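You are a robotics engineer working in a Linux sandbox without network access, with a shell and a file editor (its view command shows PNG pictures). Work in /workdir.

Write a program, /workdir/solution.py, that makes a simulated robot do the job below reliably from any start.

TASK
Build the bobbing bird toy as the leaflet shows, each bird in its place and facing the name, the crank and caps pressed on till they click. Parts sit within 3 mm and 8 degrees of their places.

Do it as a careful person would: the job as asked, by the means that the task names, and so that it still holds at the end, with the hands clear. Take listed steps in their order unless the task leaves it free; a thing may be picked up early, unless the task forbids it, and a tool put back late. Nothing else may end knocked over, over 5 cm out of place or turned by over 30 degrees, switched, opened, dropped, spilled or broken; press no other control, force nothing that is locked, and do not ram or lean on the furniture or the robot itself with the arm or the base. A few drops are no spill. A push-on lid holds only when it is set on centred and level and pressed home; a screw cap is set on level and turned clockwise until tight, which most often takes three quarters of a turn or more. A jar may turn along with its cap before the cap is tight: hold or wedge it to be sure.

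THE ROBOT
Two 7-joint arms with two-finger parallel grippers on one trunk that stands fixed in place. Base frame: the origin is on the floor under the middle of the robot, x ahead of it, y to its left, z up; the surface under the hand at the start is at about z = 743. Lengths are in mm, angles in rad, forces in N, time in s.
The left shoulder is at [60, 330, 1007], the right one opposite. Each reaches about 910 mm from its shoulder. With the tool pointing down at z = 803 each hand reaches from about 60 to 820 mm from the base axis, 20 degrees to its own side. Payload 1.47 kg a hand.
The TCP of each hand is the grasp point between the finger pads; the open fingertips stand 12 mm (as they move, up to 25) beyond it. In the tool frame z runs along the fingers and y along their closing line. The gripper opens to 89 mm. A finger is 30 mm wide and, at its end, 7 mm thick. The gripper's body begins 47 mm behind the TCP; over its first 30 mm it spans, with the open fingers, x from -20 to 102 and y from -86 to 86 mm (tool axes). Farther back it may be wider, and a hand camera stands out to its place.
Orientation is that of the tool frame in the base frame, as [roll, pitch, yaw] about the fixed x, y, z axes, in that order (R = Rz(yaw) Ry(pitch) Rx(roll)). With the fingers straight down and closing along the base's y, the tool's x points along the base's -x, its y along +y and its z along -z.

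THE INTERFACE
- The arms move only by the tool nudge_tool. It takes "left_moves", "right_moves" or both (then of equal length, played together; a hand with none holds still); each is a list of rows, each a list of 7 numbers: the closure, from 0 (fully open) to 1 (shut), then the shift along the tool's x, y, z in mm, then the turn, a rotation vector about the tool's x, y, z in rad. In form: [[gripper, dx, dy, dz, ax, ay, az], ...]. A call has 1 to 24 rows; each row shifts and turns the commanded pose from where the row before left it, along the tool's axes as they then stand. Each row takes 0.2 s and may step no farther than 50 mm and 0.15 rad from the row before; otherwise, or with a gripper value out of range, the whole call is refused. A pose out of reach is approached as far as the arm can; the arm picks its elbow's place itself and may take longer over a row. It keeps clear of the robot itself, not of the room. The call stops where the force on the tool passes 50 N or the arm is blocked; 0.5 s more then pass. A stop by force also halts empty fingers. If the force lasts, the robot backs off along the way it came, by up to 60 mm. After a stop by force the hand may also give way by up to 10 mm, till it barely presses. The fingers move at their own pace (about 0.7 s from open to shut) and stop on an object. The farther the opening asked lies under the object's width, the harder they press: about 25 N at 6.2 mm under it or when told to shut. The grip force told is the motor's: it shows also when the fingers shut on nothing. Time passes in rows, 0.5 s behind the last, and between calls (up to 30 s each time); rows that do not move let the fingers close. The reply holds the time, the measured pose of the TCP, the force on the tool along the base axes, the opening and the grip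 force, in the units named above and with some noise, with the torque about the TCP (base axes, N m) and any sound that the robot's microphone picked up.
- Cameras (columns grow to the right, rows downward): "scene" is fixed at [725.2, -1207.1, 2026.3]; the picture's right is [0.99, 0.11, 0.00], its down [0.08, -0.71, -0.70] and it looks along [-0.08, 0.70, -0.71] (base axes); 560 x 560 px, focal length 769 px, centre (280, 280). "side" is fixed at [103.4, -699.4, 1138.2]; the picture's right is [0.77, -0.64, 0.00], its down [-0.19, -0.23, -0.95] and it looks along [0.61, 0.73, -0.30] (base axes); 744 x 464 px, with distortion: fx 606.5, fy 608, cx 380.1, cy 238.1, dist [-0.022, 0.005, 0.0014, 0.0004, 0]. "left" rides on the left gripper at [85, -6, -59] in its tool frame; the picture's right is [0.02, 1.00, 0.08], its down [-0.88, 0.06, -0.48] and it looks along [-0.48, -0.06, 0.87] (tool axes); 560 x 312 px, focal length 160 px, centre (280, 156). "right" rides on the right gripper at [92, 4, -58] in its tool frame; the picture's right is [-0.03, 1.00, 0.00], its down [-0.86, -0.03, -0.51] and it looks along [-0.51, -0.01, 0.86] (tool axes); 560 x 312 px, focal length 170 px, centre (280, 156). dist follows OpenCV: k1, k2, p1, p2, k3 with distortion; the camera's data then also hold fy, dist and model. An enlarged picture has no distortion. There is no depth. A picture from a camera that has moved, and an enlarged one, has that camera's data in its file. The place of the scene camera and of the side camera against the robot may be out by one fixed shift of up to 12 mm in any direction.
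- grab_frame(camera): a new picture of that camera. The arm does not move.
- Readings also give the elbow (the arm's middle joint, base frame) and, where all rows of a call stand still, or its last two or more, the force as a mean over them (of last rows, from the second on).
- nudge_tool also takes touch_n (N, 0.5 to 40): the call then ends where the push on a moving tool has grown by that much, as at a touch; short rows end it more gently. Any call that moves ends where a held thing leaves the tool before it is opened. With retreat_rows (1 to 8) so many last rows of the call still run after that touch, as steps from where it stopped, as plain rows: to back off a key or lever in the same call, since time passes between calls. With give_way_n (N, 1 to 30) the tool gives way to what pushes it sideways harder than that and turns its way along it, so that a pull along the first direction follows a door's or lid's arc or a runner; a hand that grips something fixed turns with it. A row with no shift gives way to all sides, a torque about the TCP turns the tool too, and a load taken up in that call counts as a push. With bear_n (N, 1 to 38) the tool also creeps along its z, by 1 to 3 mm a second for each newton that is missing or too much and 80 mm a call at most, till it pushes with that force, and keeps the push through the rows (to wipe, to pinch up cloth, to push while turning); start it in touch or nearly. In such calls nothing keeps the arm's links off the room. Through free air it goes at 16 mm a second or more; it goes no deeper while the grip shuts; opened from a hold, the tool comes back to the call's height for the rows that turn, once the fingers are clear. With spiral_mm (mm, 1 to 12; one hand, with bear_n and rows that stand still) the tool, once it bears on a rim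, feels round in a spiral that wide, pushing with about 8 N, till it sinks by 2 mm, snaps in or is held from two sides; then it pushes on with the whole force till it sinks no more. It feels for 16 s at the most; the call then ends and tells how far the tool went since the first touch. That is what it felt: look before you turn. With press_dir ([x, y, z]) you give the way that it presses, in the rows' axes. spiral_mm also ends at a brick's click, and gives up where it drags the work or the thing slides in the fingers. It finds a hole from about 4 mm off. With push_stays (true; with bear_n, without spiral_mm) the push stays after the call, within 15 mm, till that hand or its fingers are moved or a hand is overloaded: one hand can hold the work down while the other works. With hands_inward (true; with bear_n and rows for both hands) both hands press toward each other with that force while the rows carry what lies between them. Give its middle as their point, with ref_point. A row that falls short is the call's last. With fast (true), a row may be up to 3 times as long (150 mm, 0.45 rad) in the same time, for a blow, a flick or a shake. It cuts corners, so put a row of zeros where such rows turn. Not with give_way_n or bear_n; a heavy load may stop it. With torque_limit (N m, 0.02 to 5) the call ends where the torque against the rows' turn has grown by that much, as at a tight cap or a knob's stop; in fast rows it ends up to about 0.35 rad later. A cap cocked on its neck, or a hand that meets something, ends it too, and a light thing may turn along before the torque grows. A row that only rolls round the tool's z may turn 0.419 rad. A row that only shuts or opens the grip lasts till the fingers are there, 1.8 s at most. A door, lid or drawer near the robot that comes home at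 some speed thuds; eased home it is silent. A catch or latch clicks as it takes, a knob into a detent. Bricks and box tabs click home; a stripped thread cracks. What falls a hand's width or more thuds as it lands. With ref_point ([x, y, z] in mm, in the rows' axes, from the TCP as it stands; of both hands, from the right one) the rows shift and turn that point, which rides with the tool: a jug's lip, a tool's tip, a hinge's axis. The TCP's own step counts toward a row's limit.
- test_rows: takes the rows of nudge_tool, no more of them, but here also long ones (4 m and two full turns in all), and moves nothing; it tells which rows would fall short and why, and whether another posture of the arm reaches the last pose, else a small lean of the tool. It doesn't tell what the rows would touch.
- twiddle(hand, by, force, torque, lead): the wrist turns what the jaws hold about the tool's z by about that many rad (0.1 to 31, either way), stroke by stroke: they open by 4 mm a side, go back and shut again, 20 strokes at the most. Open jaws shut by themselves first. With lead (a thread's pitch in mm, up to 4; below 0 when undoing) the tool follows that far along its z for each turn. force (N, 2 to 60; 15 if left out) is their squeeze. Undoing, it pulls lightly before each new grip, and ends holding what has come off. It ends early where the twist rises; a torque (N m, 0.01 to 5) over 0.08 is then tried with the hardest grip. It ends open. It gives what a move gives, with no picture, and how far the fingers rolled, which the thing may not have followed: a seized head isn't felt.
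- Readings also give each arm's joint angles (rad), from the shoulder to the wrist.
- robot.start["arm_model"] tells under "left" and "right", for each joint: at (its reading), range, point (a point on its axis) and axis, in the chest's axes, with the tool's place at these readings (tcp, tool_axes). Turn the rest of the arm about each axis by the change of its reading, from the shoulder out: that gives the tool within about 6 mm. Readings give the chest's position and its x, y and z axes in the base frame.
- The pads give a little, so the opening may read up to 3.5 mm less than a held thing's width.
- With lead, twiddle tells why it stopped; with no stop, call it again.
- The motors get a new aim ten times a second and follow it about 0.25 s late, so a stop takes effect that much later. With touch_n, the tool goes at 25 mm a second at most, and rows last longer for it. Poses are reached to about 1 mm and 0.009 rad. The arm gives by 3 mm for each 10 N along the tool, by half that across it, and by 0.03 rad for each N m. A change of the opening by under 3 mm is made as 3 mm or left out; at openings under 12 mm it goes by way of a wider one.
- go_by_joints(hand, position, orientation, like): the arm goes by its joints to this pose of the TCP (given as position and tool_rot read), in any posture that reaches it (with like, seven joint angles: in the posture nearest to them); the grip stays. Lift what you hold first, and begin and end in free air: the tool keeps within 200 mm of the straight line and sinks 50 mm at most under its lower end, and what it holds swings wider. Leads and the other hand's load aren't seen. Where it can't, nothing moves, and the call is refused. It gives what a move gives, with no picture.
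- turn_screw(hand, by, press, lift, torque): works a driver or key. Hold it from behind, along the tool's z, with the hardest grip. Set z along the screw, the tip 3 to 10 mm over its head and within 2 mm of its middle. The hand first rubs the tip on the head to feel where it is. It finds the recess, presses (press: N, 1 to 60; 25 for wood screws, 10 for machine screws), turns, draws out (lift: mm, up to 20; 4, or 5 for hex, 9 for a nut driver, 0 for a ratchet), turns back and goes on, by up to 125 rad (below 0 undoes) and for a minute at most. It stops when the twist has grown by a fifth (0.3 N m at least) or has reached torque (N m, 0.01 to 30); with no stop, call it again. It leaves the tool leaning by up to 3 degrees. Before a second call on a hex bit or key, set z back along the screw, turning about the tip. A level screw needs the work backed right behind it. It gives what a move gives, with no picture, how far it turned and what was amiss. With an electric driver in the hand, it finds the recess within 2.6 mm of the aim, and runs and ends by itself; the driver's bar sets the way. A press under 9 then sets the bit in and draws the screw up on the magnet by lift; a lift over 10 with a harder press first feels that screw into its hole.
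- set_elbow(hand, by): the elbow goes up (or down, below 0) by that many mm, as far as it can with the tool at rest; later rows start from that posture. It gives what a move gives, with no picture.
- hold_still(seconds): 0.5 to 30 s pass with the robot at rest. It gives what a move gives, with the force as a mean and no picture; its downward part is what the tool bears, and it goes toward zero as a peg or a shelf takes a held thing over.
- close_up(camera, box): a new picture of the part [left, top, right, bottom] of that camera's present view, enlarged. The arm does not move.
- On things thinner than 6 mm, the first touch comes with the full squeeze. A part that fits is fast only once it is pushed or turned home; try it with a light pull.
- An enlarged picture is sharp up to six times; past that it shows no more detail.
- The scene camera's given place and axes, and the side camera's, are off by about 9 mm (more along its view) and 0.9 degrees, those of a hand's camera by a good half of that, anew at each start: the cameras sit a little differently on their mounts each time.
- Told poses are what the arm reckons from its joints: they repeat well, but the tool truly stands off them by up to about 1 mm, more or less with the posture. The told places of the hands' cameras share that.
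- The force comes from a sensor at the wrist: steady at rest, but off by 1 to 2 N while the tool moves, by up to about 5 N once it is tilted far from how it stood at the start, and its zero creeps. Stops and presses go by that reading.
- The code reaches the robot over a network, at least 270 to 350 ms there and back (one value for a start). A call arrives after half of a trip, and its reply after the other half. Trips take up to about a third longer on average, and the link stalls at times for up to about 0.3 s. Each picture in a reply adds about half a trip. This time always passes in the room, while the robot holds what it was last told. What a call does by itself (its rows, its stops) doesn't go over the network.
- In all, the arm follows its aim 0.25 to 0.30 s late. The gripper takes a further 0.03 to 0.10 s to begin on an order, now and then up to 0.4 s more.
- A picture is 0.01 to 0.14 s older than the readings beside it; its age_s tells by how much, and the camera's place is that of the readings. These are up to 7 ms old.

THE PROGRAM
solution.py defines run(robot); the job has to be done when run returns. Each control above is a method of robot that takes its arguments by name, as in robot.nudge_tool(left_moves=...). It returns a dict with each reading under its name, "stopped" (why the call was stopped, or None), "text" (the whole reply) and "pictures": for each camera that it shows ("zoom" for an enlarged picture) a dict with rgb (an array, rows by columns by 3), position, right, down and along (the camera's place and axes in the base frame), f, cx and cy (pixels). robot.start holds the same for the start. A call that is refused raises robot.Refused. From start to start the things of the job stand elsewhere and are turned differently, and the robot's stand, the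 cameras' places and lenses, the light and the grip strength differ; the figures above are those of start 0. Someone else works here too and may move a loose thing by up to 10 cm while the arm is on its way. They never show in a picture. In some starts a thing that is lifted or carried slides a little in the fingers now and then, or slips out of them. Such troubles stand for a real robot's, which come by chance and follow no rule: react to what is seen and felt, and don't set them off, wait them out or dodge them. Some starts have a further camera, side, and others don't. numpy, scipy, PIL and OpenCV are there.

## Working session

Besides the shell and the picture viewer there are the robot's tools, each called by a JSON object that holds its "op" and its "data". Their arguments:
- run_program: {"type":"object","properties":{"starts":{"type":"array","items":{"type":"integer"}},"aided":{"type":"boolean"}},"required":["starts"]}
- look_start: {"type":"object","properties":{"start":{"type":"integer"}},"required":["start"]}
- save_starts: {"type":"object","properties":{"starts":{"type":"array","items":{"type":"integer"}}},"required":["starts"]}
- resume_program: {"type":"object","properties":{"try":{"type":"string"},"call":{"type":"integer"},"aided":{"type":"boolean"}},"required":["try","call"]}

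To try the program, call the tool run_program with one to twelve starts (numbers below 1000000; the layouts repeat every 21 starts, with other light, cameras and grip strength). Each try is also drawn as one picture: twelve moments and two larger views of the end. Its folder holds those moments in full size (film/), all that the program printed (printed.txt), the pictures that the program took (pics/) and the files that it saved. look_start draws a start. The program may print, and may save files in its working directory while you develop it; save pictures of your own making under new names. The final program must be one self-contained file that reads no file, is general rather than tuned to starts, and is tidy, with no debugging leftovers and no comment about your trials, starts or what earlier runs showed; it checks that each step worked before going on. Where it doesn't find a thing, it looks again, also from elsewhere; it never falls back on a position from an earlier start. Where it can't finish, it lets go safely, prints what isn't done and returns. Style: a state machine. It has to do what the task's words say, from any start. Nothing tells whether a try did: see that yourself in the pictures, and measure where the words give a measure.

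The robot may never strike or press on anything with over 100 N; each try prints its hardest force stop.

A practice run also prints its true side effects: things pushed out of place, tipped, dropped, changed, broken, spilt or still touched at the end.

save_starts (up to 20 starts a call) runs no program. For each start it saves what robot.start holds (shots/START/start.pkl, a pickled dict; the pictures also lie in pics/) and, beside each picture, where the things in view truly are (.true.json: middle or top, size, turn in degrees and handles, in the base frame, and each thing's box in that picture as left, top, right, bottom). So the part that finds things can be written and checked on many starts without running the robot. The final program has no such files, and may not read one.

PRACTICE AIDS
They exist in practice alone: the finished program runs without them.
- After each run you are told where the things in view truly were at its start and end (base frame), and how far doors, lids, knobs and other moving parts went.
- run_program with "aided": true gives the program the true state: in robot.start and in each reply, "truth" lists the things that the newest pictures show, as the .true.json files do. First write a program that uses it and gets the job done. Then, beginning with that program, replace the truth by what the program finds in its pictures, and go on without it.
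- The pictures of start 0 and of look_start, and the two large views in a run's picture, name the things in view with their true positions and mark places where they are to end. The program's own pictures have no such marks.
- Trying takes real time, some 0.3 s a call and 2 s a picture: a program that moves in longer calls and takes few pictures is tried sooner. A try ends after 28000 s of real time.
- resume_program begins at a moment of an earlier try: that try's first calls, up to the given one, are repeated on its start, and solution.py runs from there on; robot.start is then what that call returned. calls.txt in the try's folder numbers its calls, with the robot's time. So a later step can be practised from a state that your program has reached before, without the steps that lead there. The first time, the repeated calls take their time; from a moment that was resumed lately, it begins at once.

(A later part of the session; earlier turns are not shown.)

```bash
cd /workdir && sort /tmp/old.txt; echo; sort /tmp/new.txt; echo; sort /tmp/new2.txt
```

```text
014_start44 lowest camshaft 0.57 | false deck 0.57 | leaflet 0.47 wrong 0.08 []
015_start34 lowest green bird 0.76 | false red bird 0.56 | leaflet 0.00 wrong 0.01 []
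015_start36 lowest rod 0.77 | false camshaft 0.49 | leaflet 0.98 wrong 0.00 []
015_start38 lowest camshaft 0.80 | false deck 0.52 | leaflet 1.00 wrong 0.03 []
016_start32 lowest red bird 0.76 | false rod 0.55 | leaflet 0.52 wrong 0.00 []
016_start37 lowest camshaft 0.79 | false rod 0.69 | leaflet 1.00 wrong 0.00 []
016_start39 lowest rod 0.74 | false cap 0.61 | leaflet 1.00 wrong 0.00 []
016_start40 lowest red bird 0.74 | false deck 0.53 | leaflet 1.00 wrong 0.01 []
016_start41 lowest deck 0.81 | false rod 0.53 | leaflet 1.00 wrong 0.10 []
016_start47 lowest rod 0.79 | false deck 0.54 | leaflet 0.00 wrong 0.10 []
016_start70 lowest camshaft 0.82 | false rod 0.63 | leaflet 0.99 wrong 0.00 []
017_start100 lowest deck 0.76 | false rod 0.81 | leaflet 0.93 wrong 0.00 []
017_start84 lowest camshaft 0.83 | false rod 0.58 | leaflet 0.81 wrong 0.14 []
017_start88 lowest rod 0.79 | false deck 0.60 | leaflet 1.00 wrong 0.00 []
017_start89 lowest camshaft 0.76 | false red bird 0.60 | leaflet 0.98 wrong 0.00 []
017_start91 lowest green bird 0.81 | false camshaft 0.51 | leaflet 0.99 wrong 0.00 []
017_start94 lowest camshaft 0.82 | false rod 0.63 | leaflet 0.82 wrong 0.07 []
017_start95 lowest crank 0.82 | false red bird 0.64 | leaflet 1.00 wrong 0.00 []
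017_start97 lowest camshaft 0.76 | false rod 0.58 | leaflet 0.99 wrong 0.00 []
017_start99 lowest camshaft 0.82 | false white bird 0.49 | leaflet 0.97 wrong 0.00 []
021_start128 lowest white bird 0.81 | false rod 0.60 | leaflet 0.00 wrong 0.00 []
021_start129 lowest camshaft 0.53 | false rod 0.76 | leaflet 1.00 wrong 0.08 ['camshaft?']
021_start132 lowest green bird 0.78 | false cap 0.65 | leaflet 1.00 wrong 0.01 ['deck?']
021_start136 lowest camshaft 0.81 | false camshaft 0.47 | leaflet 0.93 wrong 0.00 []
021_start137 lowest rod 0.80 | false cap 0.65 | leaflet 1.00 wrong 0.00 []
021_start140 lowest rod 0.73 | false rod 0.60 | leaflet 0.92 wrong 0.00 []
021_start141 lowest camshaft 0.81 | false rod 0.55 | leaflet 0.99 wrong 0.00 []
021_start145 lowest camshaft 0.50 | false red bird 0.56 | leaflet 1.00 wrong 0.06 ['camshaft?']
024_start147 lowest green bird 0.80 | false rod 0.60 | leaflet 0.00 wrong 0.00 []
024_start151 lowest green bird 0.81 | false rod 0.38 | leaflet 0.50 wrong 0.00 []
024_start152 lowest camshaft 0.80 | false rod 0.61 | leaflet 0.18 wrong 0.00 []
024_start154 lowest camshaft 0.79 | false camshaft 0.50 | leaflet 0.99 wrong 0.00 []
024_start155 lowest rod 0.75 | false rod 0.69 | leaflet 1.00 wrong 0.15 []
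024_start158 lowest camshaft 0.79 | false rod 0.63 | leaflet 0.98 wrong 0.00 []
024_start159 lowest camshaft 0.77 | false red bird 0.60 | leaflet 1.00 wrong 0.00 []
024_start160 lowest green bird 0.72 | false rod 0.58 | leaflet 0.97 wrong 0.00 ['green bird?']

014_start44 lowest green bird 0.81 | false rod 0.65 | leaflet 0.55 wrong 0.11 []
015_start34 lowest green bird 0.76 | false red bird 0.57 | leaflet 0.00 wrong 0.01 []
015_start36 lowest rod 0.77 | false red bird 0.64 | leaflet 0.99 wrong 0.00 []
015_start38 lowest camshaft 0.80 | false deck 0.52 | leaflet 1.00 wrong 0.05 []
016_start32 lowest green bird 0.81 | false red bird 0.67 | leaflet 0.54 wrong 0.00 []
016_start37 lowest camshaft 0.79 | false rod 0.69 | leaflet 1.00 wrong 0.00 []
016_start39 lowest rod 0.74 | false red bird 0.65 | leaflet 1.00 wrong 0.00 []
016_start40 lowest red bird 0.74 | false red bird 0.56 | leaflet 1.00 wrong 0.01 []
016_start41 lowest deck 0.81 | false rod 0.63 | leaflet 0.99 wrong 0.11 []
016_start47 lowest rod 0.79 | false deck 0.54 | leaflet 0.00 wrong 0.10 []
016_start70 lowest camshaft 0.82 | false rod 0.63 | leaflet 0.98 wrong 0.00 []
017_start100 lowest deck 0.76 | false rod 0.81 | leaflet 0.95 wrong 0.00 []
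017_start84 lowest camshaft 0.83 | false cap 0.60 | leaflet 0.78 wrong 0.14 []
017_start88 lowest rod 0.79 | false red bird 0.63 | leaflet 1.00 wrong 0.00 []
017_start89 lowest camshaft 0.51 | false red bird 0.61 | leaflet 0.98 wrong 0.00 ['camshaft?']
017_start91 lowest green bird 0.81 | false rod 0.61 | leaflet 1.00 wrong 0.00 []
017_start94 lowest camshaft 0.82 | false rod 0.63 | leaflet 0.81 wrong 0.07 []
017_start95 lowest crank 0.82 | false red bird 0.65 | leaflet 0.99 wrong 0.00 []
017_start97 lowest camshaft 0.76 | false rod 0.58 | leaflet 0.99 wrong 0.00 []
017_start99 lowest camshaft 0.82 | false red bird 0.66 | leaflet 0.97 wrong 0.00 []
021_start128 lowest white bird 0.81 | false rod 0.60 | leaflet 0.00 wrong 0.00 []
021_start129 lowest camshaft 0.53 | false rod 0.76 | leaflet 1.00 wrong 0.09 []
021_start132 lowest green bird 0.78 | false cap 0.65 | leaflet 0.99 wrong 0.01 ['deck?']
021_start136 lowest camshaft 0.81 | false rod 0.67 | leaflet 0.93 wrong 0.00 []
021_start137 lowest rod 0.80 | false cap 0.65 | leaflet 1.00 wrong 0.00 []
021_start140 lowest rod 0.73 | false rod 0.60 | leaflet 0.96 wrong 0.00 []
021_start141 lowest camshaft 0.81 | false red bird 0.66 | leaflet 0.98 wrong 0.00 []
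021_start145 lowest rod 0.80 | false red bird 0.60 | leaflet 1.00 wrong 0.07 ['camshaft?']
024_start147 lowest green bird 0.80 | false red bird 0.61 | leaflet 0.00 wrong 0.00 []
024_start151 lowest green bird 0.81 | false rod 0.77 | leaflet 0.51 wrong 0.00 []
024_start152 lowest camshaft 0.80 | false rod 0.61 | leaflet 0.18 wrong 0.00 []
024_start154 lowest camshaft 0.79 | false red bird 0.62 | leaflet 0.99 wrong 0.00 []
024_start155 lowest rod 0.75 | false rod 0.69 | leaflet 1.00 wrong 0.16 []
024_start158 lowest camshaft 0.79 | false rod 0.63 | leaflet 0.98 wrong 0.00 []
024_start159 lowest camshaft 0.77 | false red bird 0.62 | leaflet 1.00 wrong 0.00 []
024_start160 lowest green bird 0.72 | false rod 0.58 | leaflet 0.98 wrong 0.00 ['green bird?']

017_start100 lowest deck 0.76 | false rod 0.81 | leaflet 0.96 wrong 0.00 []
017_start84 lowest camshaft 0.83 | false cap 0.60 | leaflet 0.75 wrong 0.09 []
017_start88 lowest rod 0.79 | false deck 0.60 | leaflet 1.00 wrong 0.00 []
017_start89 lowest camshaft 0.51 | false red bird 0.58 | leaflet 0.97 wrong 0.00 ['camshaft?']
017_start91 lowest green bird 0.81 | false camshaft 0.51 | leaflet 1.00 wrong 0.00 []
017_start94 lowest camshaft 0.82 | false rod 0.63 | leaflet 0.73 wrong 0.04 []
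017_start95 lowest crank 0.82 | false rod 0.73 | leaflet 0.99 wrong 0.00 []
017_start97 lowest camshaft 0.76 | false rod 0.58 | leaflet 0.99 wrong 0.00 []
017_start99 lowest camshaft 0.82 | false red bird 0.61 | leaflet 0.97 wrong 0.00 []
021_start128 lowest white bird 0.81 | false rod 0.60 | leaflet 0.00 wrong 0.00 []
021_start129 lowest camshaft 0.53 | false rod 0.76 | leaflet 1.00 wrong 0.06 ['camshaft?']
021_start132 lowest camshaft 0.52 | false cap 0.65 | leaflet 1.00 wrong 0.01 ['deck?']
021_start136 lowest camshaft 0.81 | false rod 0.51 | leaflet 0.93 wrong 0.00 []
021_start137 lowest rod 0.80 | false cap 0.65 | leaflet 1.00 wrong 0.00 []
021_start140 lowest rod 0.73 | false rod 0.60 | leaflet 0.97 wrong 0.00 []
021_start141 lowest rod 0.81 | false rod 0.55 | leaflet 0.98 wrong 0.00 []
021_start145 lowest camshaft 0.50 | false red bird 0.55 | leaflet 1.00 wrong 0.05 ['camshaft?']
024_start147 lowest green bird 0.80 | false rod 0.60 | leaflet 0.00 wrong 0.00 []
024_start151 lowest green bird 0.81 | false rod 0.55 | leaflet 0.48 wrong 0.00 []
024_start152 lowest camshaft 0.32 | false rod 0.61 | leaflet 0.15 wrong 0.00 ['camshaft?']
024_start154 lowest camshaft 0.79 | false rod 0.55 | leaflet 0.99 wrong 0.00 []
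024_start155 lowest rod 0.75 | false rod 0.69 | leaflet 1.00 wrong 0.11 []
024_start158 lowest camshaft 0.79 | false rod 0.63 | leaflet 0.99 wrong 0.00 []
024_start159 lowest camshaft 0.77 | false red bird 0.59 | leaflet 1.00 wrong 0.00 []
024_start160 lowest green bird 0.72 | false rod 0.58 | leaflet 0.98 wrong 0.00 ['green bird?']
```

```bash
cd /workdir && cat src/c_parts.py src/d_vision.py
```

```text
# --------------------------------------------------------------------------- the kit
# Sizes in mm; the whole kit may be some percent larger or smaller, which is measured.
# Toy axes: x along the frame toward the crank, y from the name toward the pins, z up.

BOARD_HALF, BOARD_THICKNESS = np.array([156.1, 351.4]), 11.5
POST_INNER, POST_OUTER, POST_HALF, POST_TOP = 76.14, 89.88, 29.28, 69.8
PIN_X, PIN_Y, PIN_TOP = 82.95, 19.5, 98.3
SHAFT_RADIUS, SHAFT_Z, SHOULDER, STUB_END = 5.75, 44.05, 94.64, 103.44
CAM_PITCH, CAM_RADIUS, CAM_THROW = 48.82, 15.31, 2.92
CAM_PHASES = np.radians([90, 210, 330])
DECK_HALF, DECK_HEIGHT = np.array([92.5, 27.1]), 17.2
CRANK_RADIUS, CRANK_THICKNESS = 19.44, 12.68
CAP_RADIUS, CAP_HEIGHT = 8.74, 19.3
ROD_HALF, ROD_LENGTH = 4.89, 58.4
BIRD_HALF, SOCKET_DEPTH = 11.35, 11.0
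DECK_Z, CAP_Z, ROD_Z = 70.3, 88.3, 60.4  # their undersides in the toy; a rod's at half stroke


def frame_shape(scale):
    plate = [(1.4, 1.4, 1.45), (0, 1.4, 2.85), (1.4, 0, 2.85), (0, 1.4, 14.2), (1.4, 0, 14.2), (1.4, 1.4, 15.6)]
    solids = [Solid([(a * (97.36 - dx), b * (41.26 - dy), z)
                     for a in (-1, 1) for b in (-1, 1) for dx, dy, z in plate], "wood")]
    prong = [(POST_HALF, 15.6), (POST_HALF, POST_TOP), (8.64, POST_TOP), (6.31, 64.4), (6.31, 15.6)]
    for end in (-1, 1):
        xs = (end * POST_INNER, end * POST_OUTER)
        solids.append(box(xs, (-8, 8), (15.6, SHAFT_Z - SHAFT_RADIUS), "wood"))
        solids += [Solid([(x, side * y, z) for x in xs for y, z in prong], "wood") for side in (-1, 1)]
        solids.append(lathe([(3.9, POST_TOP), (3.9, PIN_TOP - 1.3), (2.6, PIN_TOP)], "pale", end * PIN_X, PIN_Y, 20))
    return Shape(solids, (), 3.0, scale)


def shaft_shape(scale):
    """Along z, the stub for the crank at its upper end."""
    solids = [lathe([(4.75, -95.64), (SHAFT_RADIUS, -SHOULDER), (SHAFT_RADIUS, SHOULDER)], "pale", sides=20),
              lathe([(3.68, SHOULDER), (3.68, STUB_END - 1), (2.68, STUB_END)], "pale", sides=16)]
    solids += [lathe([(9.4, end * 69.81), (9.4, end * 74.27)], "dark", sides=24) for end in (-1, 1)]
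    for z, phase in zip((-CAM_PITCH, 0, CAM_PITCH), CAM_PHASES):
        solids.append(lathe([(CAM_RADIUS, z - 6.65), (CAM_RADIUS, z + 6.65)], "red",
                            CAM_THROW * np.cos(phase), CAM_THROW * np.sin(phase)))
    return Shape(solids, (), 2.5, scale)


def deck_shape(scale):
    rims = []
    for z, normal in ((0, -Z), (DECK_HEIGHT, Z)):
        rims += [(ring(5.26 * 2 ** 0.5, z, x, 0, 4), normal) for x in (-CAM_PITCH, 0, CAM_PITCH)]
        rims += [(ring(4.22, z, x, PIN_Y, 20), normal) for x in (-PIN_X, PIN_X)]
    return Shape([box(*np.outer(DECK_HALF, (-1, 1)), (0, DECK_HEIGHT), "dark")], rims, 2.0, scale)


def crank_shape(scale):
    """The hole faces -z; the knob stands toward -y."""
    radius, thick = CRANK_RADIUS, CRANK_THICKNESS
    solids = [lathe([(radius - 1, 0), (radius, 1), (radius, thick - 1), (radius - 1, thick)], "dark", sides=48),
              lathe([(2.9, thick), (3.1, 16.5)], "red", 0, -12.6, 16),
              lathe([(3.1, 16.5), (4.77, 19.8), (4.77, 26.9), (3.6, 28.1)], "red", 0, -12.6, 20)]
    return Shape(solids, [(ring(4.3, 0, sides=16), -Z)], 1.5, scale)


def cap_shape(scale):
    profile = [(CAP_RADIUS, 0), (CAP_RADIUS, 11.65), (7.4, 15.5), (3, CAP_HEIGHT)]
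    return Shape([lathe(profile, "brown")], [(ring(4.2, 0, sides=16), -Z)], 1.0, scale)


def rod_shape(scale):
    wide, narrow = ROD_HALF * 2 ** 0.5, (ROD_HALF - 1.16) * 2 ** 0.5
    profile = [(narrow, 0), (wide, 1.17), (wide, ROD_LENGTH - 1.17), (narrow, ROD_LENGTH)]
    return Shape([lathe(profile, "pale", sides=4)], (), 1.2, scale)


def bird_shape(scale, paint):
    """The beak points along -y. Sections are given as place, height, half width and half height."""
    def loft(sections, colour):
        angles = np.arange(10) * np.pi / 5
        rings = [np.c_[a * np.sin(angles), np.full(10, y), z + b * np.cos(angles)] for y, z, a, b in sections]
        return [Solid(np.vstack(pair), colour) for pair in zip(rings, rings[1:])]

    body = [(-25.4, 38.97, 1.96, 2.0), (-23.95, 38.75, 5.6, 6.4), (-18.4, 37.87, 8.67, 10.0),
            (-11.9, 33.36, 10.7, 15.6), (-4.2, 28.4, 11.93, 17.38), (6.0, 26.36, 11.5, 12.8),
            (15.4, 26.2, 8.7, 10.06), (23.35, 30.37, 5.28, 4.34)]
    beak, tail = [(-34.16, 38.93, 0.4, 0.4), body[0]], [body[-1], (38.93, 40.05, 6.58, 1.74)]
    socket = lathe([(10.13, 0), (10.13, 14.25)], paint, sides=24)
    return Shape(loft(beak, "wood") + loft(body, paint) + loft(tail, "brown") + [socket], (), 1.5, scale)


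def mat_shape(scale):
    corners = np.array([(-1, -1, 0), (1, -1, 0), (1, 1, 0), (-1, 1, 0)]) * [*(BOARD_HALF - 2.5), 0]
    return Shape([Solid(np.vstack([corners, (0, 0, -1)]), "mat")], (), 8.0, scale)


def fixtures_shape(scale):
    """What is built onto the board (x away from the robot): rod block, shaft rests, crank tray, pegs."""
    solids = [box((58.7, 87.7), (170, 312), (0, 15.6), "wood"), box((-87, -48), (-212, -190), (0, 7), "wood")]
    for y in (-84.5, 85.5):
        solids += [box(xs, (y - 4.8, y + 4.8), (0, top), "wood")
                   for xs, top in (((73.7, 102.8), 17.5), ((73.7, 81.2), 25), ((95.3, 102.8), 25))]
    solids += [box((54, 63), (y - 4.5, y + 4.5), (0, 6), "wood") for y in (-176, -239, -302.5)]
    return Shape(solids, (), 2.5, scale)



# How each paint differs from the mat in log(red / green) and log(green / blue), and how widely that varies.
TINTS = {"green": (-0.10, 0.46, 0.07, 0.17), "red": (0.78, 0.06, 0.15, 0.26), "pale": (0.20, 0.10, 0.06, 0.09),
         "brown": (0.46, 0.32, 0.11, 0.24), "dark": (0.35, 0.02, 0.09, 0.16), "wood": (0.34, 0.33, 0.10, 0.19)}
BIRD_NAMES = {"red": "red bird", "pale": "white bird", "green": "green bird"}


def spins(axis, count, about=(0, 0, 0)):
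    return np.array([turn(axis * 2 * np.pi * k / count, np.asarray(about, float)) for k in range(count)])


class Part:
    """One part of the kit: its form, the ways it can lie, where it is and where it belongs."""

    def __init__(self, kind, scale, paint=None):
        self.kind, self.name = kind, BIRD_NAMES.get(paint, kind)
        self.pose = self.in_hand = self.taken = None  # in the room; in the tool, as seen and as first gripped
        self.twins = np.eye(4)[None]
        if kind == "frame":
            self.shape, self.paint, self.undersides = frame_shape(scale), "wood", [-Z]
        elif kind == "camshaft":
            self.shape, self.paint, self.undersides = shaft_shape(scale), "red", [-Y, X, Y, -X]
        elif kind == "crank":
            self.shape, self.paint = crank_shape(scale), "dark"
            self.undersides = [-Y, -Z, X, -X, Y, unit((0, 0.5, 0.87))]
        elif kind == "deck":
            self.shape, self.paint, self.undersides = deck_shape(scale), "dark", [-Z, -Y, Y]
            self.twins = spins(Y, 2, self.shape.centre)
        elif kind == "cap":
            self.shape, self.paint, self.undersides = cap_shape(scale), "brown", [-Z, X, Z]
            self.twins = spins(Z, 24)
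        elif kind == "rod":
            self.shape, self.paint, self.undersides = rod_shape(scale), "pale", [-Z, X]
            self.twins = (spins(Y, 2, self.shape.centre)[:, None] @ spins(Z, 4)).reshape(-1, 4, 4)
        else:
            self.shape, self.paint, self.undersides = bird_shape(scale, paint), paint, [-Z, X, -X]

    def lying(self, underside):
        """Its distinct poses on that side, with its middle over the origin."""
        pose = turn(swing(underside, -Z))
        middle = apply(pose, self.shape.centre)
        pose = shift(-middle[0], -middle[1], -apply(pose, self.shape.corners)[:, 2].min()) @ pose
        alike = np.sum(self.twins[:, :3, :3] @ underside @ underside > 0.999)
        return headings(pose, np.arange(0, 360 / alike, 5 if self.shape.radius > 60 else 15))

# --------------------------------------------------------------------------- pictures


def camera_pose(data):
    """The camera's pose as a picture's data tell it."""
    along = unit(data["along"])
    return frames(data["position"], unit(np.cross(data["down"], along)), along)


class Picture:
    """One picture, with its camera's pose and the bodies that may hide something in it."""

    SHADES = 100  # kept for each unit of the Lab colours

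    def __init__(self, data, pose, screens=(), mat_tint=0.0):
        self.pose, self.screens, self.mat_tint = pose, list(screens), mat_tint
        self.f, self.centre = data["f"], np.array([data["cx"], data["cy"]]) - 0.5
        self.rgb = np.asarray(data["rgb"], np.uint8)
        self.size = np.array(self.rgb.shape[1::-1])
        lab = cv2.GaussianBlur(cv2.cvtColor(self.rgb / np.float32(255), cv2.COLOR_RGB2Lab), (0, 0), 0.7)
        self.lab = np.int16(lab * np.float32([1, 1.5, 1.5]) * self.SHADES)

    @property
    def eye(self):
        return self.pose[:3, 3]

    def project(self, points):
        local = (points - self.eye) @ self.pose[:3, :3]
        return self.centre + self.f * local[..., :2] / np.maximum(local[..., 2:], 1e-3)

    def holds(self, pixels, border=2):
        return np.all((pixels >= border) & (pixels <= self.size - 1 - border), axis=-1)

    def pixels_per_mm(self, point):
        return self.f / max((point - self.eye) @ self.pose[:3, 2], 1.0)

    def shows(self, points, screens=(), margin=0.5):
        """Whether points lie in the picture and nothing known stands before them."""
        seen = self.holds(self.project(points))
        for shape, pose in self.screens + list(screens):
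            back = inv(pose)
            seen[seen] = ~shape.hides(apply(back, points[seen]), apply(back, self.eye), margin)
        return seen

    def colours(self, points):
        return sample(self.rgb, self.project(points)) / 255

    def tints(self, points):
        return -np.diff(np.log(self.colours(points) + 0.02), axis=-1)

    def painted(self, points, tints):
        """How well (0 to 1) the colours seen at some points agree with a paint, or each with its own."""
        tints = np.asarray(tints)
        return 1 / (1 + (norm((self.tints(points) - self.mat_tint - tints[..., :2]) / tints[..., 2:]) / 2.4) ** 6)

    def edge_map(self, low, high, reach):
        """For each of eight directions, how clear an edge runs within reach (pixels) of each pixel in a window."""
        reach, window = int(np.clip(round(reach), 1, 12)), self.lab[low[1]:high[1] + 1, low[0]:high[0] + 1]
        dx, dy = (cv2.Sobel(window, cv2.CV_32F, *order, scale=1 / 8 / self.SHADES) for order in ((1, 0), (0, 1)))
        even, odd = (dy * dy - dx * dx) @ np.ones(3, np.float32), (-2 * dx * dy) @ np.ones(3, np.float32)
        power = np.hypot(even, odd) + 1e-6
        clarity = np.clip(1.3 * (power ** 0.5 - 0.7) / (power ** 0.5 + 1.5), 0, 1)
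        disc = cv2.getStructuringElement(cv2.MORPH_ELLIPSE, (2 * reach + 1, 2 * reach + 1))
        layers = []
        for angle in np.arange(8, dtype=np.float32) * np.float32(np.pi / 4):
            aligned = (even * np.cos(angle) + odd * np.sin(angle)) / power
            layer = np.uint8(255 * clarity * np.clip(2.5 * aligned - 1.2, 0, 1))
            near = cv2.blur(cv2.dilate(layer, disc), (reach | 1, reach | 1))
            layers.append(cv2.addWeighted(near, 0.78, layer, 0.22, 0))
        return np.array(layers)


def sample(image, pixels):
    """An image's values between its pixels, for an array of pixels of any form."""
    flat = pixels.reshape(-1, 2).astype(np.float32)
    padded = np.zeros((len(flat) // 1024 + 1, 1024, 2), np.float32)
    padded.reshape(-1, 2)[:len(flat)] = flat
    values = cv2.remap(image, padded, None, cv2.INTER_LINEAR, borderMode=cv2.BORDER_REPLICATE)
    return values.reshape((-1,) + image.shape[2:])[:len(flat)].reshape(pixels.shape[:-1] + image.shape[2:])


class Outline:
    """The edges of a posed shape that a picture should show, and the picture's edges near them."""

    PEAKS = 3

    def __init__(self, picture, shape, pose, screens=()):
        index, weights = shape.seen_edges(apply(inv(pose), picture.eye))
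        world = apply(pose, shape.points[index])
        seen = picture.shows(world, screens)
        self.picture, self.index, world = picture, index[seen], world[seen]
        self.points = shape.points[self.index]
        self.pixels = picture.project(world)
        along = picture.project(world + 0.1 * shape.tangents[self.index] @ pose[:3, :3].T) - self.pixels
        self.along = unit(along)
        self.across = self.along[:, ::-1] * [1, -1]
        self.weights = weights[seen] * shape.lengths[self.index] * norm(along) * 10

    def find_edges(self, reach):
        """Notes the clearest edges of the same direction within reach (pixels) of each sample."""
        steps = np.arange(-int(reach) - 2, int(reach) + 3)
        grid = (self.pixels[:, None, None] + self.across[:, None, None] * steps[:, None]
                + self.along[:, None, None] * np.array([-1.5, 0, 1.5])[:, None, None])
        colours = sample(self.picture.lab, grid) / np.float32(Picture.SHADES)
        profile = colours.mean(1)
        slope = norm(profile[:, 2:] - profile[:, :-2]) / 2
        askew = norm(colours[:, 2, 2:-2] - colours[:, 0, 2:-2]) / 3
        before, here, after = slope[:, :-2], slope[:, 1:-1], slope[:, 2:]
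        peak = (here > before) & (here >= after) & (askew < 0.6 * here)
        offsets = steps[2:-2] + 0.5 * (before - after) / np.minimum(before - 2 * here + after, -1e-6)
        strength = np.where(peak, np.maximum(here - 0.7, 0) / (here + 1.5), 0)
        best = np.argsort(-strength, axis=1)[:, :self.PEAKS]
        self.strength = np.take_along_axis(strength, best, 1)
        self.offsets = np.where(self.strength > 0, np.take_along_axis(offsets, best, 1), 0)
        return self

    def moved_by(self, pose):
        """How far (pixels) each sample moves across its edge when the shape takes this pose."""
        return dot(self.picture.project(apply(pose, self.points)) - self.pixels, self.across)

    def misses(self, moved, spread):
        """The distance from each moved sample to its likeliest edge, and how likely that edge is."""
        gaps = self.offsets - moved[..., None]
        belief = self.strength / (1 + (gaps / spread) ** 2) ** 2
        best = belief.argmax(-1)[..., None]
        return np.take_along_axis(gaps, best, -1)[..., 0], np.take_along_axis(belief, best, -1)[..., 0]


def fit_edges(pictures, shape, place, doubts, reaches, screens=(), slack=0.3):
    """Finds the values x for which the shape, posed by place(x, picture), lies on the pictures' edges.

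    doubts tell how far each value may stray from 0, reaches (mm) how far edges are sought round by
    round, and slack (mm) how far a camera may stand off its place. Returns x, and for each picture
    the share of the outline that was found.
    """
    n = len(doubts)
    doubts = np.r_[doubts, np.full(3 * len(pictures), slack)]
    x = np.zeros(len(doubts))

    def posed(values, k):
        return shift(*values[n + 3 * k:n + 3 * k + 3]) @ place(values[:n], pictures[k])

    for reach in reaches:
        views = []
        for k, picture in enumerate(pictures):
            pose = posed(x, k)
            zoom = picture.pixels_per_mm(apply(pose, shape.centre))
            outline = Outline(picture, shape, pose, screens).find_edges(max(reach * zoom, 2.5))
            slopes = np.zeros((len(outline.points), len(x)))
            for j in [*range(n), *range(n + 3 * k, n + 3 * k + 3)]:
                slopes[:, j] = outline.moved_by(posed(x + 1e-4 * np.eye(len(x))[j], k)) / 1e-4
            views.append((outline, slopes, max(reach * zoom / 2, 0.8)))
        step = np.zeros(len(x))
        for _ in range(6):
            matrix, pull = np.diag(doubts ** -2.0), -x / doubts ** 2
            for outline, slopes, spread in views:
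                moved = slopes @ step
                gaps, belief = outline.misses(moved, spread)
                weights = 0.3 * belief * outline.weights / spread ** 2
                matrix += slopes.T @ (slopes * weights[:, None])
                pull += slopes.T @ (weights * (gaps + moved))
            step = np.linalg.solve(matrix, pull)
        x += step
    found = [np.sum(outline.weights * np.minimum(outline.misses(slopes @ step, 2 * spread)[1] / 0.4, 1))
             / max(outline.weights.sum(), 20) for outline, slopes, spread in views]
    return x[:n], np.array(found)


def nudged(pose, x, about):
    """A pose shifted by x[:3] and turned by x[3:6] about a point given in its own axes."""
    return shift(*x[:3]) @ turn(x[3:6], apply(pose, about)) @ pose



def match_edges(picture, shape, poses, spots, reach, count=64):
    """How much of the shape's outline a picture has, for each pose shifted to each of some nearby spots."""
    middle, corners = spots.mean(0), apply(poses, shape.corners).reshape(-1, 3)
    bounds = zip(spots.min(0) + corners.min(0) - reach, spots.max(0) + corners.max(0) + reach)
    pixels = np.clip(picture.project(np.array(list(itertools.product(*bounds)))), 0, picture.size - 1).astype(int)
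    low, high = pixels.min(0), pixels.max(0)
    layers = picture.edge_map(low, high, reach * picture.pixels_per_mm(middle))
    shifts, centre = np.float32((spots - middle) @ picture.pose[:3, :3]), np.float32(picture.centre + 0.5 - low)
    scores = np.zeros((len(poses), len(spots)))
    for k, pose in enumerate(inv(picture.pose) @ shift(*middle) @ poses):
        index, weights = shape.edges_toward(inv(pose)[:3, 3])
        points, tangents = apply(pose, shape.points[index]), shape.tangents[index] @ pose[:3, :3].T
        along = tangents[:, :2] - points[:, :2] * tangents[:, 2:] / points[:, 2:]
        run = np.cumsum(weights * shape.lengths[index] * norm(along))
        picked = np.searchsorted(run, (np.arange(count) + 0.5) * run[-1] / count)
        direction = np.round(np.arctan2(along[picked, 1], along[picked, 0]) * 8 / np.pi).astype(int) % 8
        x, y, z = np.float32(points[picked]).T[:, None] + shifts.T[..., None]
        columns = np.clip(picture.f * x / z + centre[0], 0, layers.shape[2] - 1).astype(int)
        rows = np.clip(picture.f * y / z + centre[1], 0, layers.shape[1] - 1).astype(int)
        scores[k] = layers[direction, rows, columns].mean(1) / 255
    return scores


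def search(pictures, shape, poses, spots, reach, screens=(), count=1):
    """The likeliest distinct placings of a shape: one of the poses, shifted to one of the spots."""
    scores, views = np.zeros((len(poses), len(spots)), np.float32), np.full(len(spots), 0.3)
    cells = np.unique(spots[:, :2] // (40 * reach), axis=0, return_inverse=True)[1].ravel()
    middles = spots + apply(poses, shape.centre[None]).mean(0)
    for picture in pictures:
        seen = picture.shows(middles, screens)
        views += seen
        for cell in np.unique(cells[seen]):
            chosen = seen & (cells == cell)
            scores[:, chosen] += match_edges(picture, shape, poses, spots[chosen], reach)
    best, found = scores.max(0, initial=0) / views, []
    while len(found) < count and best.max(initial=0) > 0:
        k = best.argmax()
        found.append((best[k], shift(*spots[k]) @ poses[scores[:, k].argmax()]))
        best[norm(spots - spots[k]) < 4 * reach] = 0
    return found


def grid(xs, ys, step, z=0.0):
    """Points spread over a level rectangle."""
    x, y = np.mgrid[xs[0]:xs[1] + 1e-6:step, ys[0]:ys[1] + 1e-6:step].reshape(2, -1)
    return np.c_[x, y, np.full(len(x), z)]


def headings(pose, degrees):
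    """A pose turned about the upright through the origin by each of some angles."""
    return np.array([turn(Z * angle) @ pose for angle in np.radians(degrees)])
```

```bash
cd /workdir && cat src/g_sight.py
```

```text
# --------------------------------------------------------------------------- finding things

SURE, LIKELY = 0.72, 0.58  # likeness at which a sighting is trusted at once, and when nothing better shows


def stretch(factor):
    return np.diag([factor, factor, factor, 1.0])


def find_board(pictures, height):
    """The board's pose and scale: its mat is the dark oblong with bright table all round."""
    step, shape, best = 5, mat_shape(1.0), (-np.inf,)
    inner, outer = (tuple(((2 * BOARD_HALF[::-1] * share + extra) // step).astype(int) | 1)
                    for share, extra in ((0.98, 0), (0.98, 70)))
    for heading in headings(np.eye(4), np.arange(-30, 31, 3)):
        points = apply(shift(640, 0, height) @ heading, grid((-400, 400), (-750, 750), step))
        brightness, views = np.zeros((2, len(points)))
        for picture in pictures:
            seen, red = picture.shows(points), picture.colours(points)[:, 0]
            brightness += seen * np.clip(red / np.percentile(red[seen], 75) - 0.72, -0.2, 0.2)
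            views += seen
        chart = (brightness / np.maximum(views, 1)).reshape(800 // step + 1, -1)
        within, around = (cv2.boxFilter(chart, -1, size, normalize=False, borderType=cv2.BORDER_CONSTANT).ravel()
                          for size in (inner, outer))
        contrast = around - 1.4 * within
        if contrast.max() > best[0]:
            best = (contrast.max(), shift(*points[contrast.argmax()]) @ heading)
    pose = best[1]

    def place(x, _=None):
        return shift(*x[:3]) @ pose @ turn(Z * x[3]) @ stretch(0.98 + x[4])

    x, found = fit_edges(pictures, shape, place, [30, 30, 3, 0.1, 0.03], (25, 15, 8, 5), slack=4)
    return place([*x[:4], 0.02]), 0.98 + x[4], found.max()


def fit_pose(pictures, shape, pose, doubts, reaches, screens=()):
    """The pose near a given one that lies on the pictures' edges; doubts are for its shift and its turn."""
    def place(x, _=None):
        return nudged(pose, x, shape.centre)

    slack = 0.6 if len(pictures) > 1 else 0.01
    return place(fit_edges(pictures, shape, place, doubts, reaches, screens, slack)[0])


def free_doubts(shape):
    return [10, 10, 10] + [10 / shape.radius] * 3


def level_doubts(shape):
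    return [10, 10, 0.01, 1e-5, 1e-5, 10 / shape.radius]


def refine_board(pictures, pose, scale):
    """The board's exact pose: by the outline of its mat, and then by what is built onto it."""
    mat, fixtures = mat_shape(scale), fixtures_shape(scale)
    pose = fit_pose(pictures, mat, pose, level_doubts(mat), (12, 6, 3, 1.5))
    turns, spots = headings(shift(*-pose[:3, 3]) @ pose, (-1, 0, 1)), pose[:3, 3] + grid((-16, 16), (-16, 16), 2)
    for _, rough in search(pictures, fixtures, turns, spots, 2):
        pose = fit_pose(pictures, fixtures, rough, level_doubts(fixtures), (3, 2, 1))
    return pose


def calibrate(pictures, hands, frame, scale):
    """Finds how the cameras truly sit on the hands, from pictures of the frame from many sides and ranges.

    hands tells for each picture which of the two took it. Returns a correction of each camera's pose,
    the frame's pose, the kit's scale, and the share of the frame's outline found in each picture.
    """
    shape, sighted = frame_shape(scale), []
    poses = headings(shift(*-frame[:3, 3]) @ frame, np.add.outer((0, 180), range(-6, 7, 3)).ravel())
    for picture in pictures:
        ray = unit(picture.eye - apply(frame, shape.centre))
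        spots = np.vstack([frame[:3, 3] + grid((-27, 27), (-27, 27), 3) + ray * depth for depth in range(-32, 33, 8)])
        scores = match_edges(picture, shape, poses, spots, 3)
        pose = shift(*spots[scores.max(0).argmax()]) @ poses[scores.max(1).argmax()]
        sighted.append(fit_pose([picture], shape, pose, free_doubts(shape), (4, 2, 1)))
    sighted = np.array(sighted)
    turns = np.arctan2(sighted[:, :3, 0] @ frame[:3, 1], sighted[:, :3, 0] @ frame[:3, 0])
    frame = frame @ turn(Z * (np.median(wrap(2 * turns)) / 2 + np.pi * (np.cos(turns).sum() < 0)))

    def correction(x, hand):
        return shift(*x[5 + 6 * hand:8 + 6 * hand]) @ turn(x[8 + 6 * hand:11 + 6 * hand])

    def standing(x):
        return frame @ shift(*x[:3]) @ turn(Z * x[3])

    def place(x, picture):
        camera = picture.pose @ correction(x, hands[pictures.index(picture)])
        return picture.pose @ inv(camera) @ standing(x) @ stretch(1 + x[4])

    def misses(x):
        apart = [(picture.project(apply(place(x, picture), shape.corners))
                  - picture.project(apply(pose, shape.corners))) / picture.pixels_per_mm(pose[:3, 3])
                 for picture, pose in zip(pictures, sighted)]
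        return np.r_[np.ravel(apart), x / doubts]

    doubts = np.array([30, 30, 30, 0.1, 0.05] + ([8] * 3 + [0.012] * 3) * 2)
    rough = least_squares(misses, 0 * doubts, x_scale=doubts, loss="soft_l1", f_scale=0.5, max_nfev=40).x
    fine, found = fit_edges(pictures, shape, lambda x, picture: place(rough + x, picture), doubts, (2, 1, 0.7))
    x = rough + fine
    return [correction(x, hand) for hand in (0, 1)], standing(x), scale * (1 + x[4]), found


def outline_found(pictures, shape, pose, screens=()):
    """The share of a posed shape's outline that the pictures have; of several, each may be aimed a little amiss."""
    found = whole = 0.0
    for picture in pictures:
        zoom = picture.pixels_per_mm(apply(pose, shape.centre))
        spread, amiss = max(zoom, 1.6), 0.005 * picture.f * (len(pictures) > 1)
        outline = Outline(picture, shape, pose, screens).find_edges(2 * spread + amiss)
        shifts = grid((-1, 1), (-1, 1), 0.25)[:, :2]
        belief = outline.misses(amiss * shifts @ outline.across.T, spread)[1]
        found += np.max(np.minimum(belief / 0.4, 1) @ outline.weights * (1 - 0.08 * dot(shifts, shifts))) / zoom
        whole += outline.weights.sum() / zoom
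    return found / max(whole, min(shape.radius, 45))


def skin_in_view(picture, shape, pose, screens):
    """Which of a posed shape's skin points face the camera, and which of them the picture shows."""
    eye = apply(inv(pose), picture.eye)
    facing = dot(shape.normals, unit(eye - shape.skin)) > 0.3
    facing[facing] = ~shape.hides(shape.skin[facing], eye, -0.2)
    seen = facing.copy()
    seen[facing] = picture.shows(apply(pose, shape.skin[facing]), screens)
    return facing, seen


def exposure(picture, shape, pose, screens):
    """The share of a posed shape that is in a picture's view."""
    facing, seen = skin_in_view(picture, shape, pose, screens)
    return seen.sum() / max(facing.sum(), 1)


def likeness(pictures, shape, pose, screens=()):
    """How well (0 to 1) the pictures show the shape in a pose, by its outline and by its paints."""
    skin, tints = apply(pose, shape.skin), np.array([TINTS[paint] for paint in shape.paints])
    painted = whole = 0.0
    for picture in pictures:
        seen = skin_in_view(picture, shape, pose, screens)[1]
        painted += picture.painted(skin[seen], tints[seen]).sum()
        whole += seen.sum()
    return outline_found(pictures, shape, pose, screens) * min(0.4 + painted / max(whole, 1), 1)


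def best_fit(pictures, shape, start, doubts, screens):
    """The likeness and pose of a shape that lies near a given pose; a poor fit is sought again from farther off."""
    best = (-1, start)
    for reaches in ((4, 2, 1, 0.6), (9, 6, 4, 2, 1, 0.6), (15, 12, 9, 6, 4, 2, 1, 0.6)):
        if best[0] < 0.85:
            pose = fit_pose(pictures, shape, start, doubts, reaches, screens)
            score = likeness(pictures, shape, pose, screens) - (reaches[0] - 4) / 200
            best = max(best, (score, pose), key=lambda fit: fit[0])
    return best


def fit_in_fingers(picture, tool, shape, in_hand, screens):
    """How a part sits in the fingers, how much of it is found, and whether it has slid or turned between them."""
    pads = (0, 0, 15)

    def fit(start, doubts):
        def place(x, _=None):
            return tool @ shift(*x[:3]) @ turn(x[3:], pads) @ start

        x = fit_edges([picture], shape, place, doubts, (3, 1.5, 0.8, 0.5), screens, 0.01)[0]
        change = inv(tool) @ place(x) @ inv(in_hand)
        moved = norm(np.r_[apply(change, pads) - pads, 20 * rotvec(change)])
        return change @ in_hand, outline_found([picture], shape, place(x), screens), moved

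    def likeliest(degrees, slides):
        poses = np.array([turn(angles, pads) @ in_hand for angles in np.radians(degrees)])
        scores = match_edges(picture, shape, shift(*-tool[:3, 3]) @ tool @ poses, apply(tool, slides), 1)
        return [shift(*slides[scores[k].argmax()]) @ poses[k] for k in np.argsort(-scores.max(1))[:4]]

    best = fit(in_hand, [0.5, 0.3, 0.5, 0.02, 0.03, 0.02])
    slid = best[1] < 0.72 or best[2] > 1.2
    if slid:
        slipped = likeliest(np.outer(range(-45, 46, 3), Y), grid((-14, 14), (-8, 20), 1)[:, [0, 2, 1]])
        wedged = likeliest(grid((-16, 16), (-16, 16), 4)[:, [0, 2, 1]], np.mgrid[-3:4, -2:3, -3:4].reshape(3, -1).T)
        fits = [fit(start, [5, 0.5, 5, 0.04, 0.3, 0.04]) for start in [best[0], *slipped, *wedged]]
        best = max(fits, key=lambda found: found[1] - found[2] / 150 + 0.05 * (found is fits[0]))
    return *best[:2], slid


def fit_spin(pictures, shape, pose, screens):
    """The pose on the pictures' edges that is a given one shifted a little and turned about its own z."""
    def place(x, _=None):
        return pose @ shift(*x[:3]) @ turn(Z * x[3])

    near = [picture for picture in pictures if picture.shows(apply(pose, shape.corners)).mean() > 0.5]
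    return place(fit_edges(near, shape, place, [0.3, 0.3, 1, 0.5], (3, 2, 1, 0.6), screens, 1.0)[0])


def right_way_round(pictures, part, pose, screens):
    """Some parts look much the same when they are turned; one small feature tells which way they point."""
    shape = part.shape
    if part.kind == "camshaft":
        turns, feature = spins(apply(turn(Z * CAM_PHASES[1]), X), 2), shape.solids[1:2]
    elif part.kind == "frame":
        turns, feature = spins(Z, 2), [solid for solid in shape.solids if solid.paint == "pale"]
    elif part.kind == "crank" and abs(pose[2, 2]) < 0.3:
        turns, feature = spins(Z, 24), shape.solids[1:]
    elif part.kind == "deck":
        return max(pose @ spins(Z, 2), key=lambda way: likeness(pictures, shape, way, screens))
    else:
        return pose
    rest = Bulk([solid for solid in shape.solids if solid not in feature])
    feature = Shape(feature, step=1.0)
    pose = max(pose @ turns, key=lambda way: likeness(pictures, feature, way, [*screens, (rest, way)]))
    return fit_spin(pictures, shape, pose, screens) if part.kind == "crank" else pose


def bedded(shape, pose, terrain):
    """A level pose lifted and tipped as uneven ground under the shape asks."""
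    skin, middle = apply(pose, shape.skin), apply(pose, shape.centre)
    lift = np.maximum(terrain.height(skin) - skin[:, 2], terrain.height(skin).min() - skin[:, 2].min() - 5)
    levers = np.c_[np.ones(len(skin)), (skin - middle)[:, :2]]
    rise, along_x, along_y = linprog([1, 0, 0], -levers, -lift, bounds=[(None, None), (-0.4, 0.4), (-0.4, 0.4)]).x
    return nudged(pose, [0, 0, rise, along_y, -along_x, 0], shape.centre)


def sightings(pictures, part, spots, screens, terrain, count):
    """Pairs of likeness and pose, the best first, for where a part may lie on one of some spots."""
    shape, found = part.shape, []
    reach = 4 if shape.radius > 60 else 2
    spots = spots[np.all(spots[:, :2] // 2 % (reach // 2) == 0, axis=1)]
    for rank, underside in enumerate(part.undersides):
        poses = part.lying(underside)
        middles = spots + np.minimum(apply(poses[0], shape.centre), 12 if part.kind == "frame" else 40)
        probes = middles + np.outer((0, 16) if part.kind == "bird" else 0, Z)[:, None]
        votes, views = np.zeros((2, len(spots)))
        for picture in pictures:
            seen = picture.shows(middles, screens)
            votes += seen * picture.painted(probes, TINTS[part.paint]).max(0)
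            views += seen
        for _, rough in search(pictures, shape, poses, spots[votes > 0.45 * views], reach, screens, count + 1):
            near = [picture for picture in pictures if picture.shows(apply(rough, shape.corners)).mean() > 0.5]
            reaches = (1.5 * reach, reach, 2, 1)
            ways = spins(Z, 2 if part.kind == "cap" else 1, apply(rough, shape.centre)) @ rough
            fits = [fit_pose(near, shape, way, level_doubts(shape), reaches, screens) for way in ways]
            level = max(fits, key=lambda fit: likeness(near, shape, fit, screens))
            found.append((likeness(near, shape, level, screens) - 0.02 * bool(rank), level))
            for start in [level] + [bedded(shape, rough, terrain)] * (reach > 2):
                pose = fit_pose(near, shape, start, free_doubts(shape), reaches, screens)
                found.append((likeness(near, shape, pose, screens) - 0.02 * bool(rank) - 0.04, pose))
    return sorted(found, key=lambda sighting: -sighting[0])


def joined(part, members):
    """The shape of a part together with others that are built into it."""
    solids = [solid.moved(inv(part.pose) @ member.pose) for member in members for solid in member.shape.solids]
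    return Shape(part.shape.solids + solids, step=3.0) if members else part.shape


def find_toy(pictures, frame, members, height):
    """Where the frame has gone, with the parts that are built into it; its old pose if it isn't seen."""
    toy = joined(frame, members)
    spots = grid((-130, 130), (-130, 130), 5, height) + frame.pose[:3, 3] * [1, 1, 0]
    for _, rough in search(pictures, toy, headings(np.eye(4), range(0, 360, 5)), spots, 4, count=4):
        pose = fit_pose(pictures, toy, rough, level_doubts(toy), (6, 4, 2, 1))
        pose = pose if len(members) > 1 else right_way_round(pictures, frame, pose, [])
        LOG("toy", likeness(pictures, toy, pose), pose[:3, 3])
        if likeness(pictures, toy, pose) > LIKELY:
            return pose
    return frame.pose


def read_bird_order(picture, sheet):
    """The birds' paints from the far end to the crank, as the leaflet's view from above has them.

    sheet is the leaflet's pose, with x up the page and y to its left. Also tells how sure (0 to 1) that is.
    """
    middles, best = apply(sheet, grid((10, 110), (-230, 230), 2)), (0, None)
    for pitch in (25, 28, 31):
        columns = [middles[:, None] + [sheet[:3, :3] @ (up, -k * pitch / 2, 0) for up in (-6, 0, 6)]
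                   for k in range(-3, 4)]
        light = [picture.colours(column).mean((1, 2)) for column in columns]
        deck = np.mean([picture.painted(column, TINTS["dark"]) for column in columns[::2]], axis=(0, 2))
        deck *= picture.shows(columns[0][:, 1]) & picture.shows(columns[-1][:, 1])
        birds = [{"red": picture.painted(columns[k], TINTS["red"]).mean(1),
                  "green": picture.painted(columns[k], TINTS["green"]).mean(1),
                  "pale": np.clip(2 * light[k] / (np.max(light[::2], axis=0) + 0.01) - 2, 0, 1)} for k in (1, 3, 5)]
        for order in itertools.permutations(BIRD_NAMES):
            sureness = np.max(deck * np.prod([bird[paint] for bird, paint in zip(birds, order)], axis=0))
            best = max(best, (sureness, order), key=lambda reading: reading[0])
    return best
```

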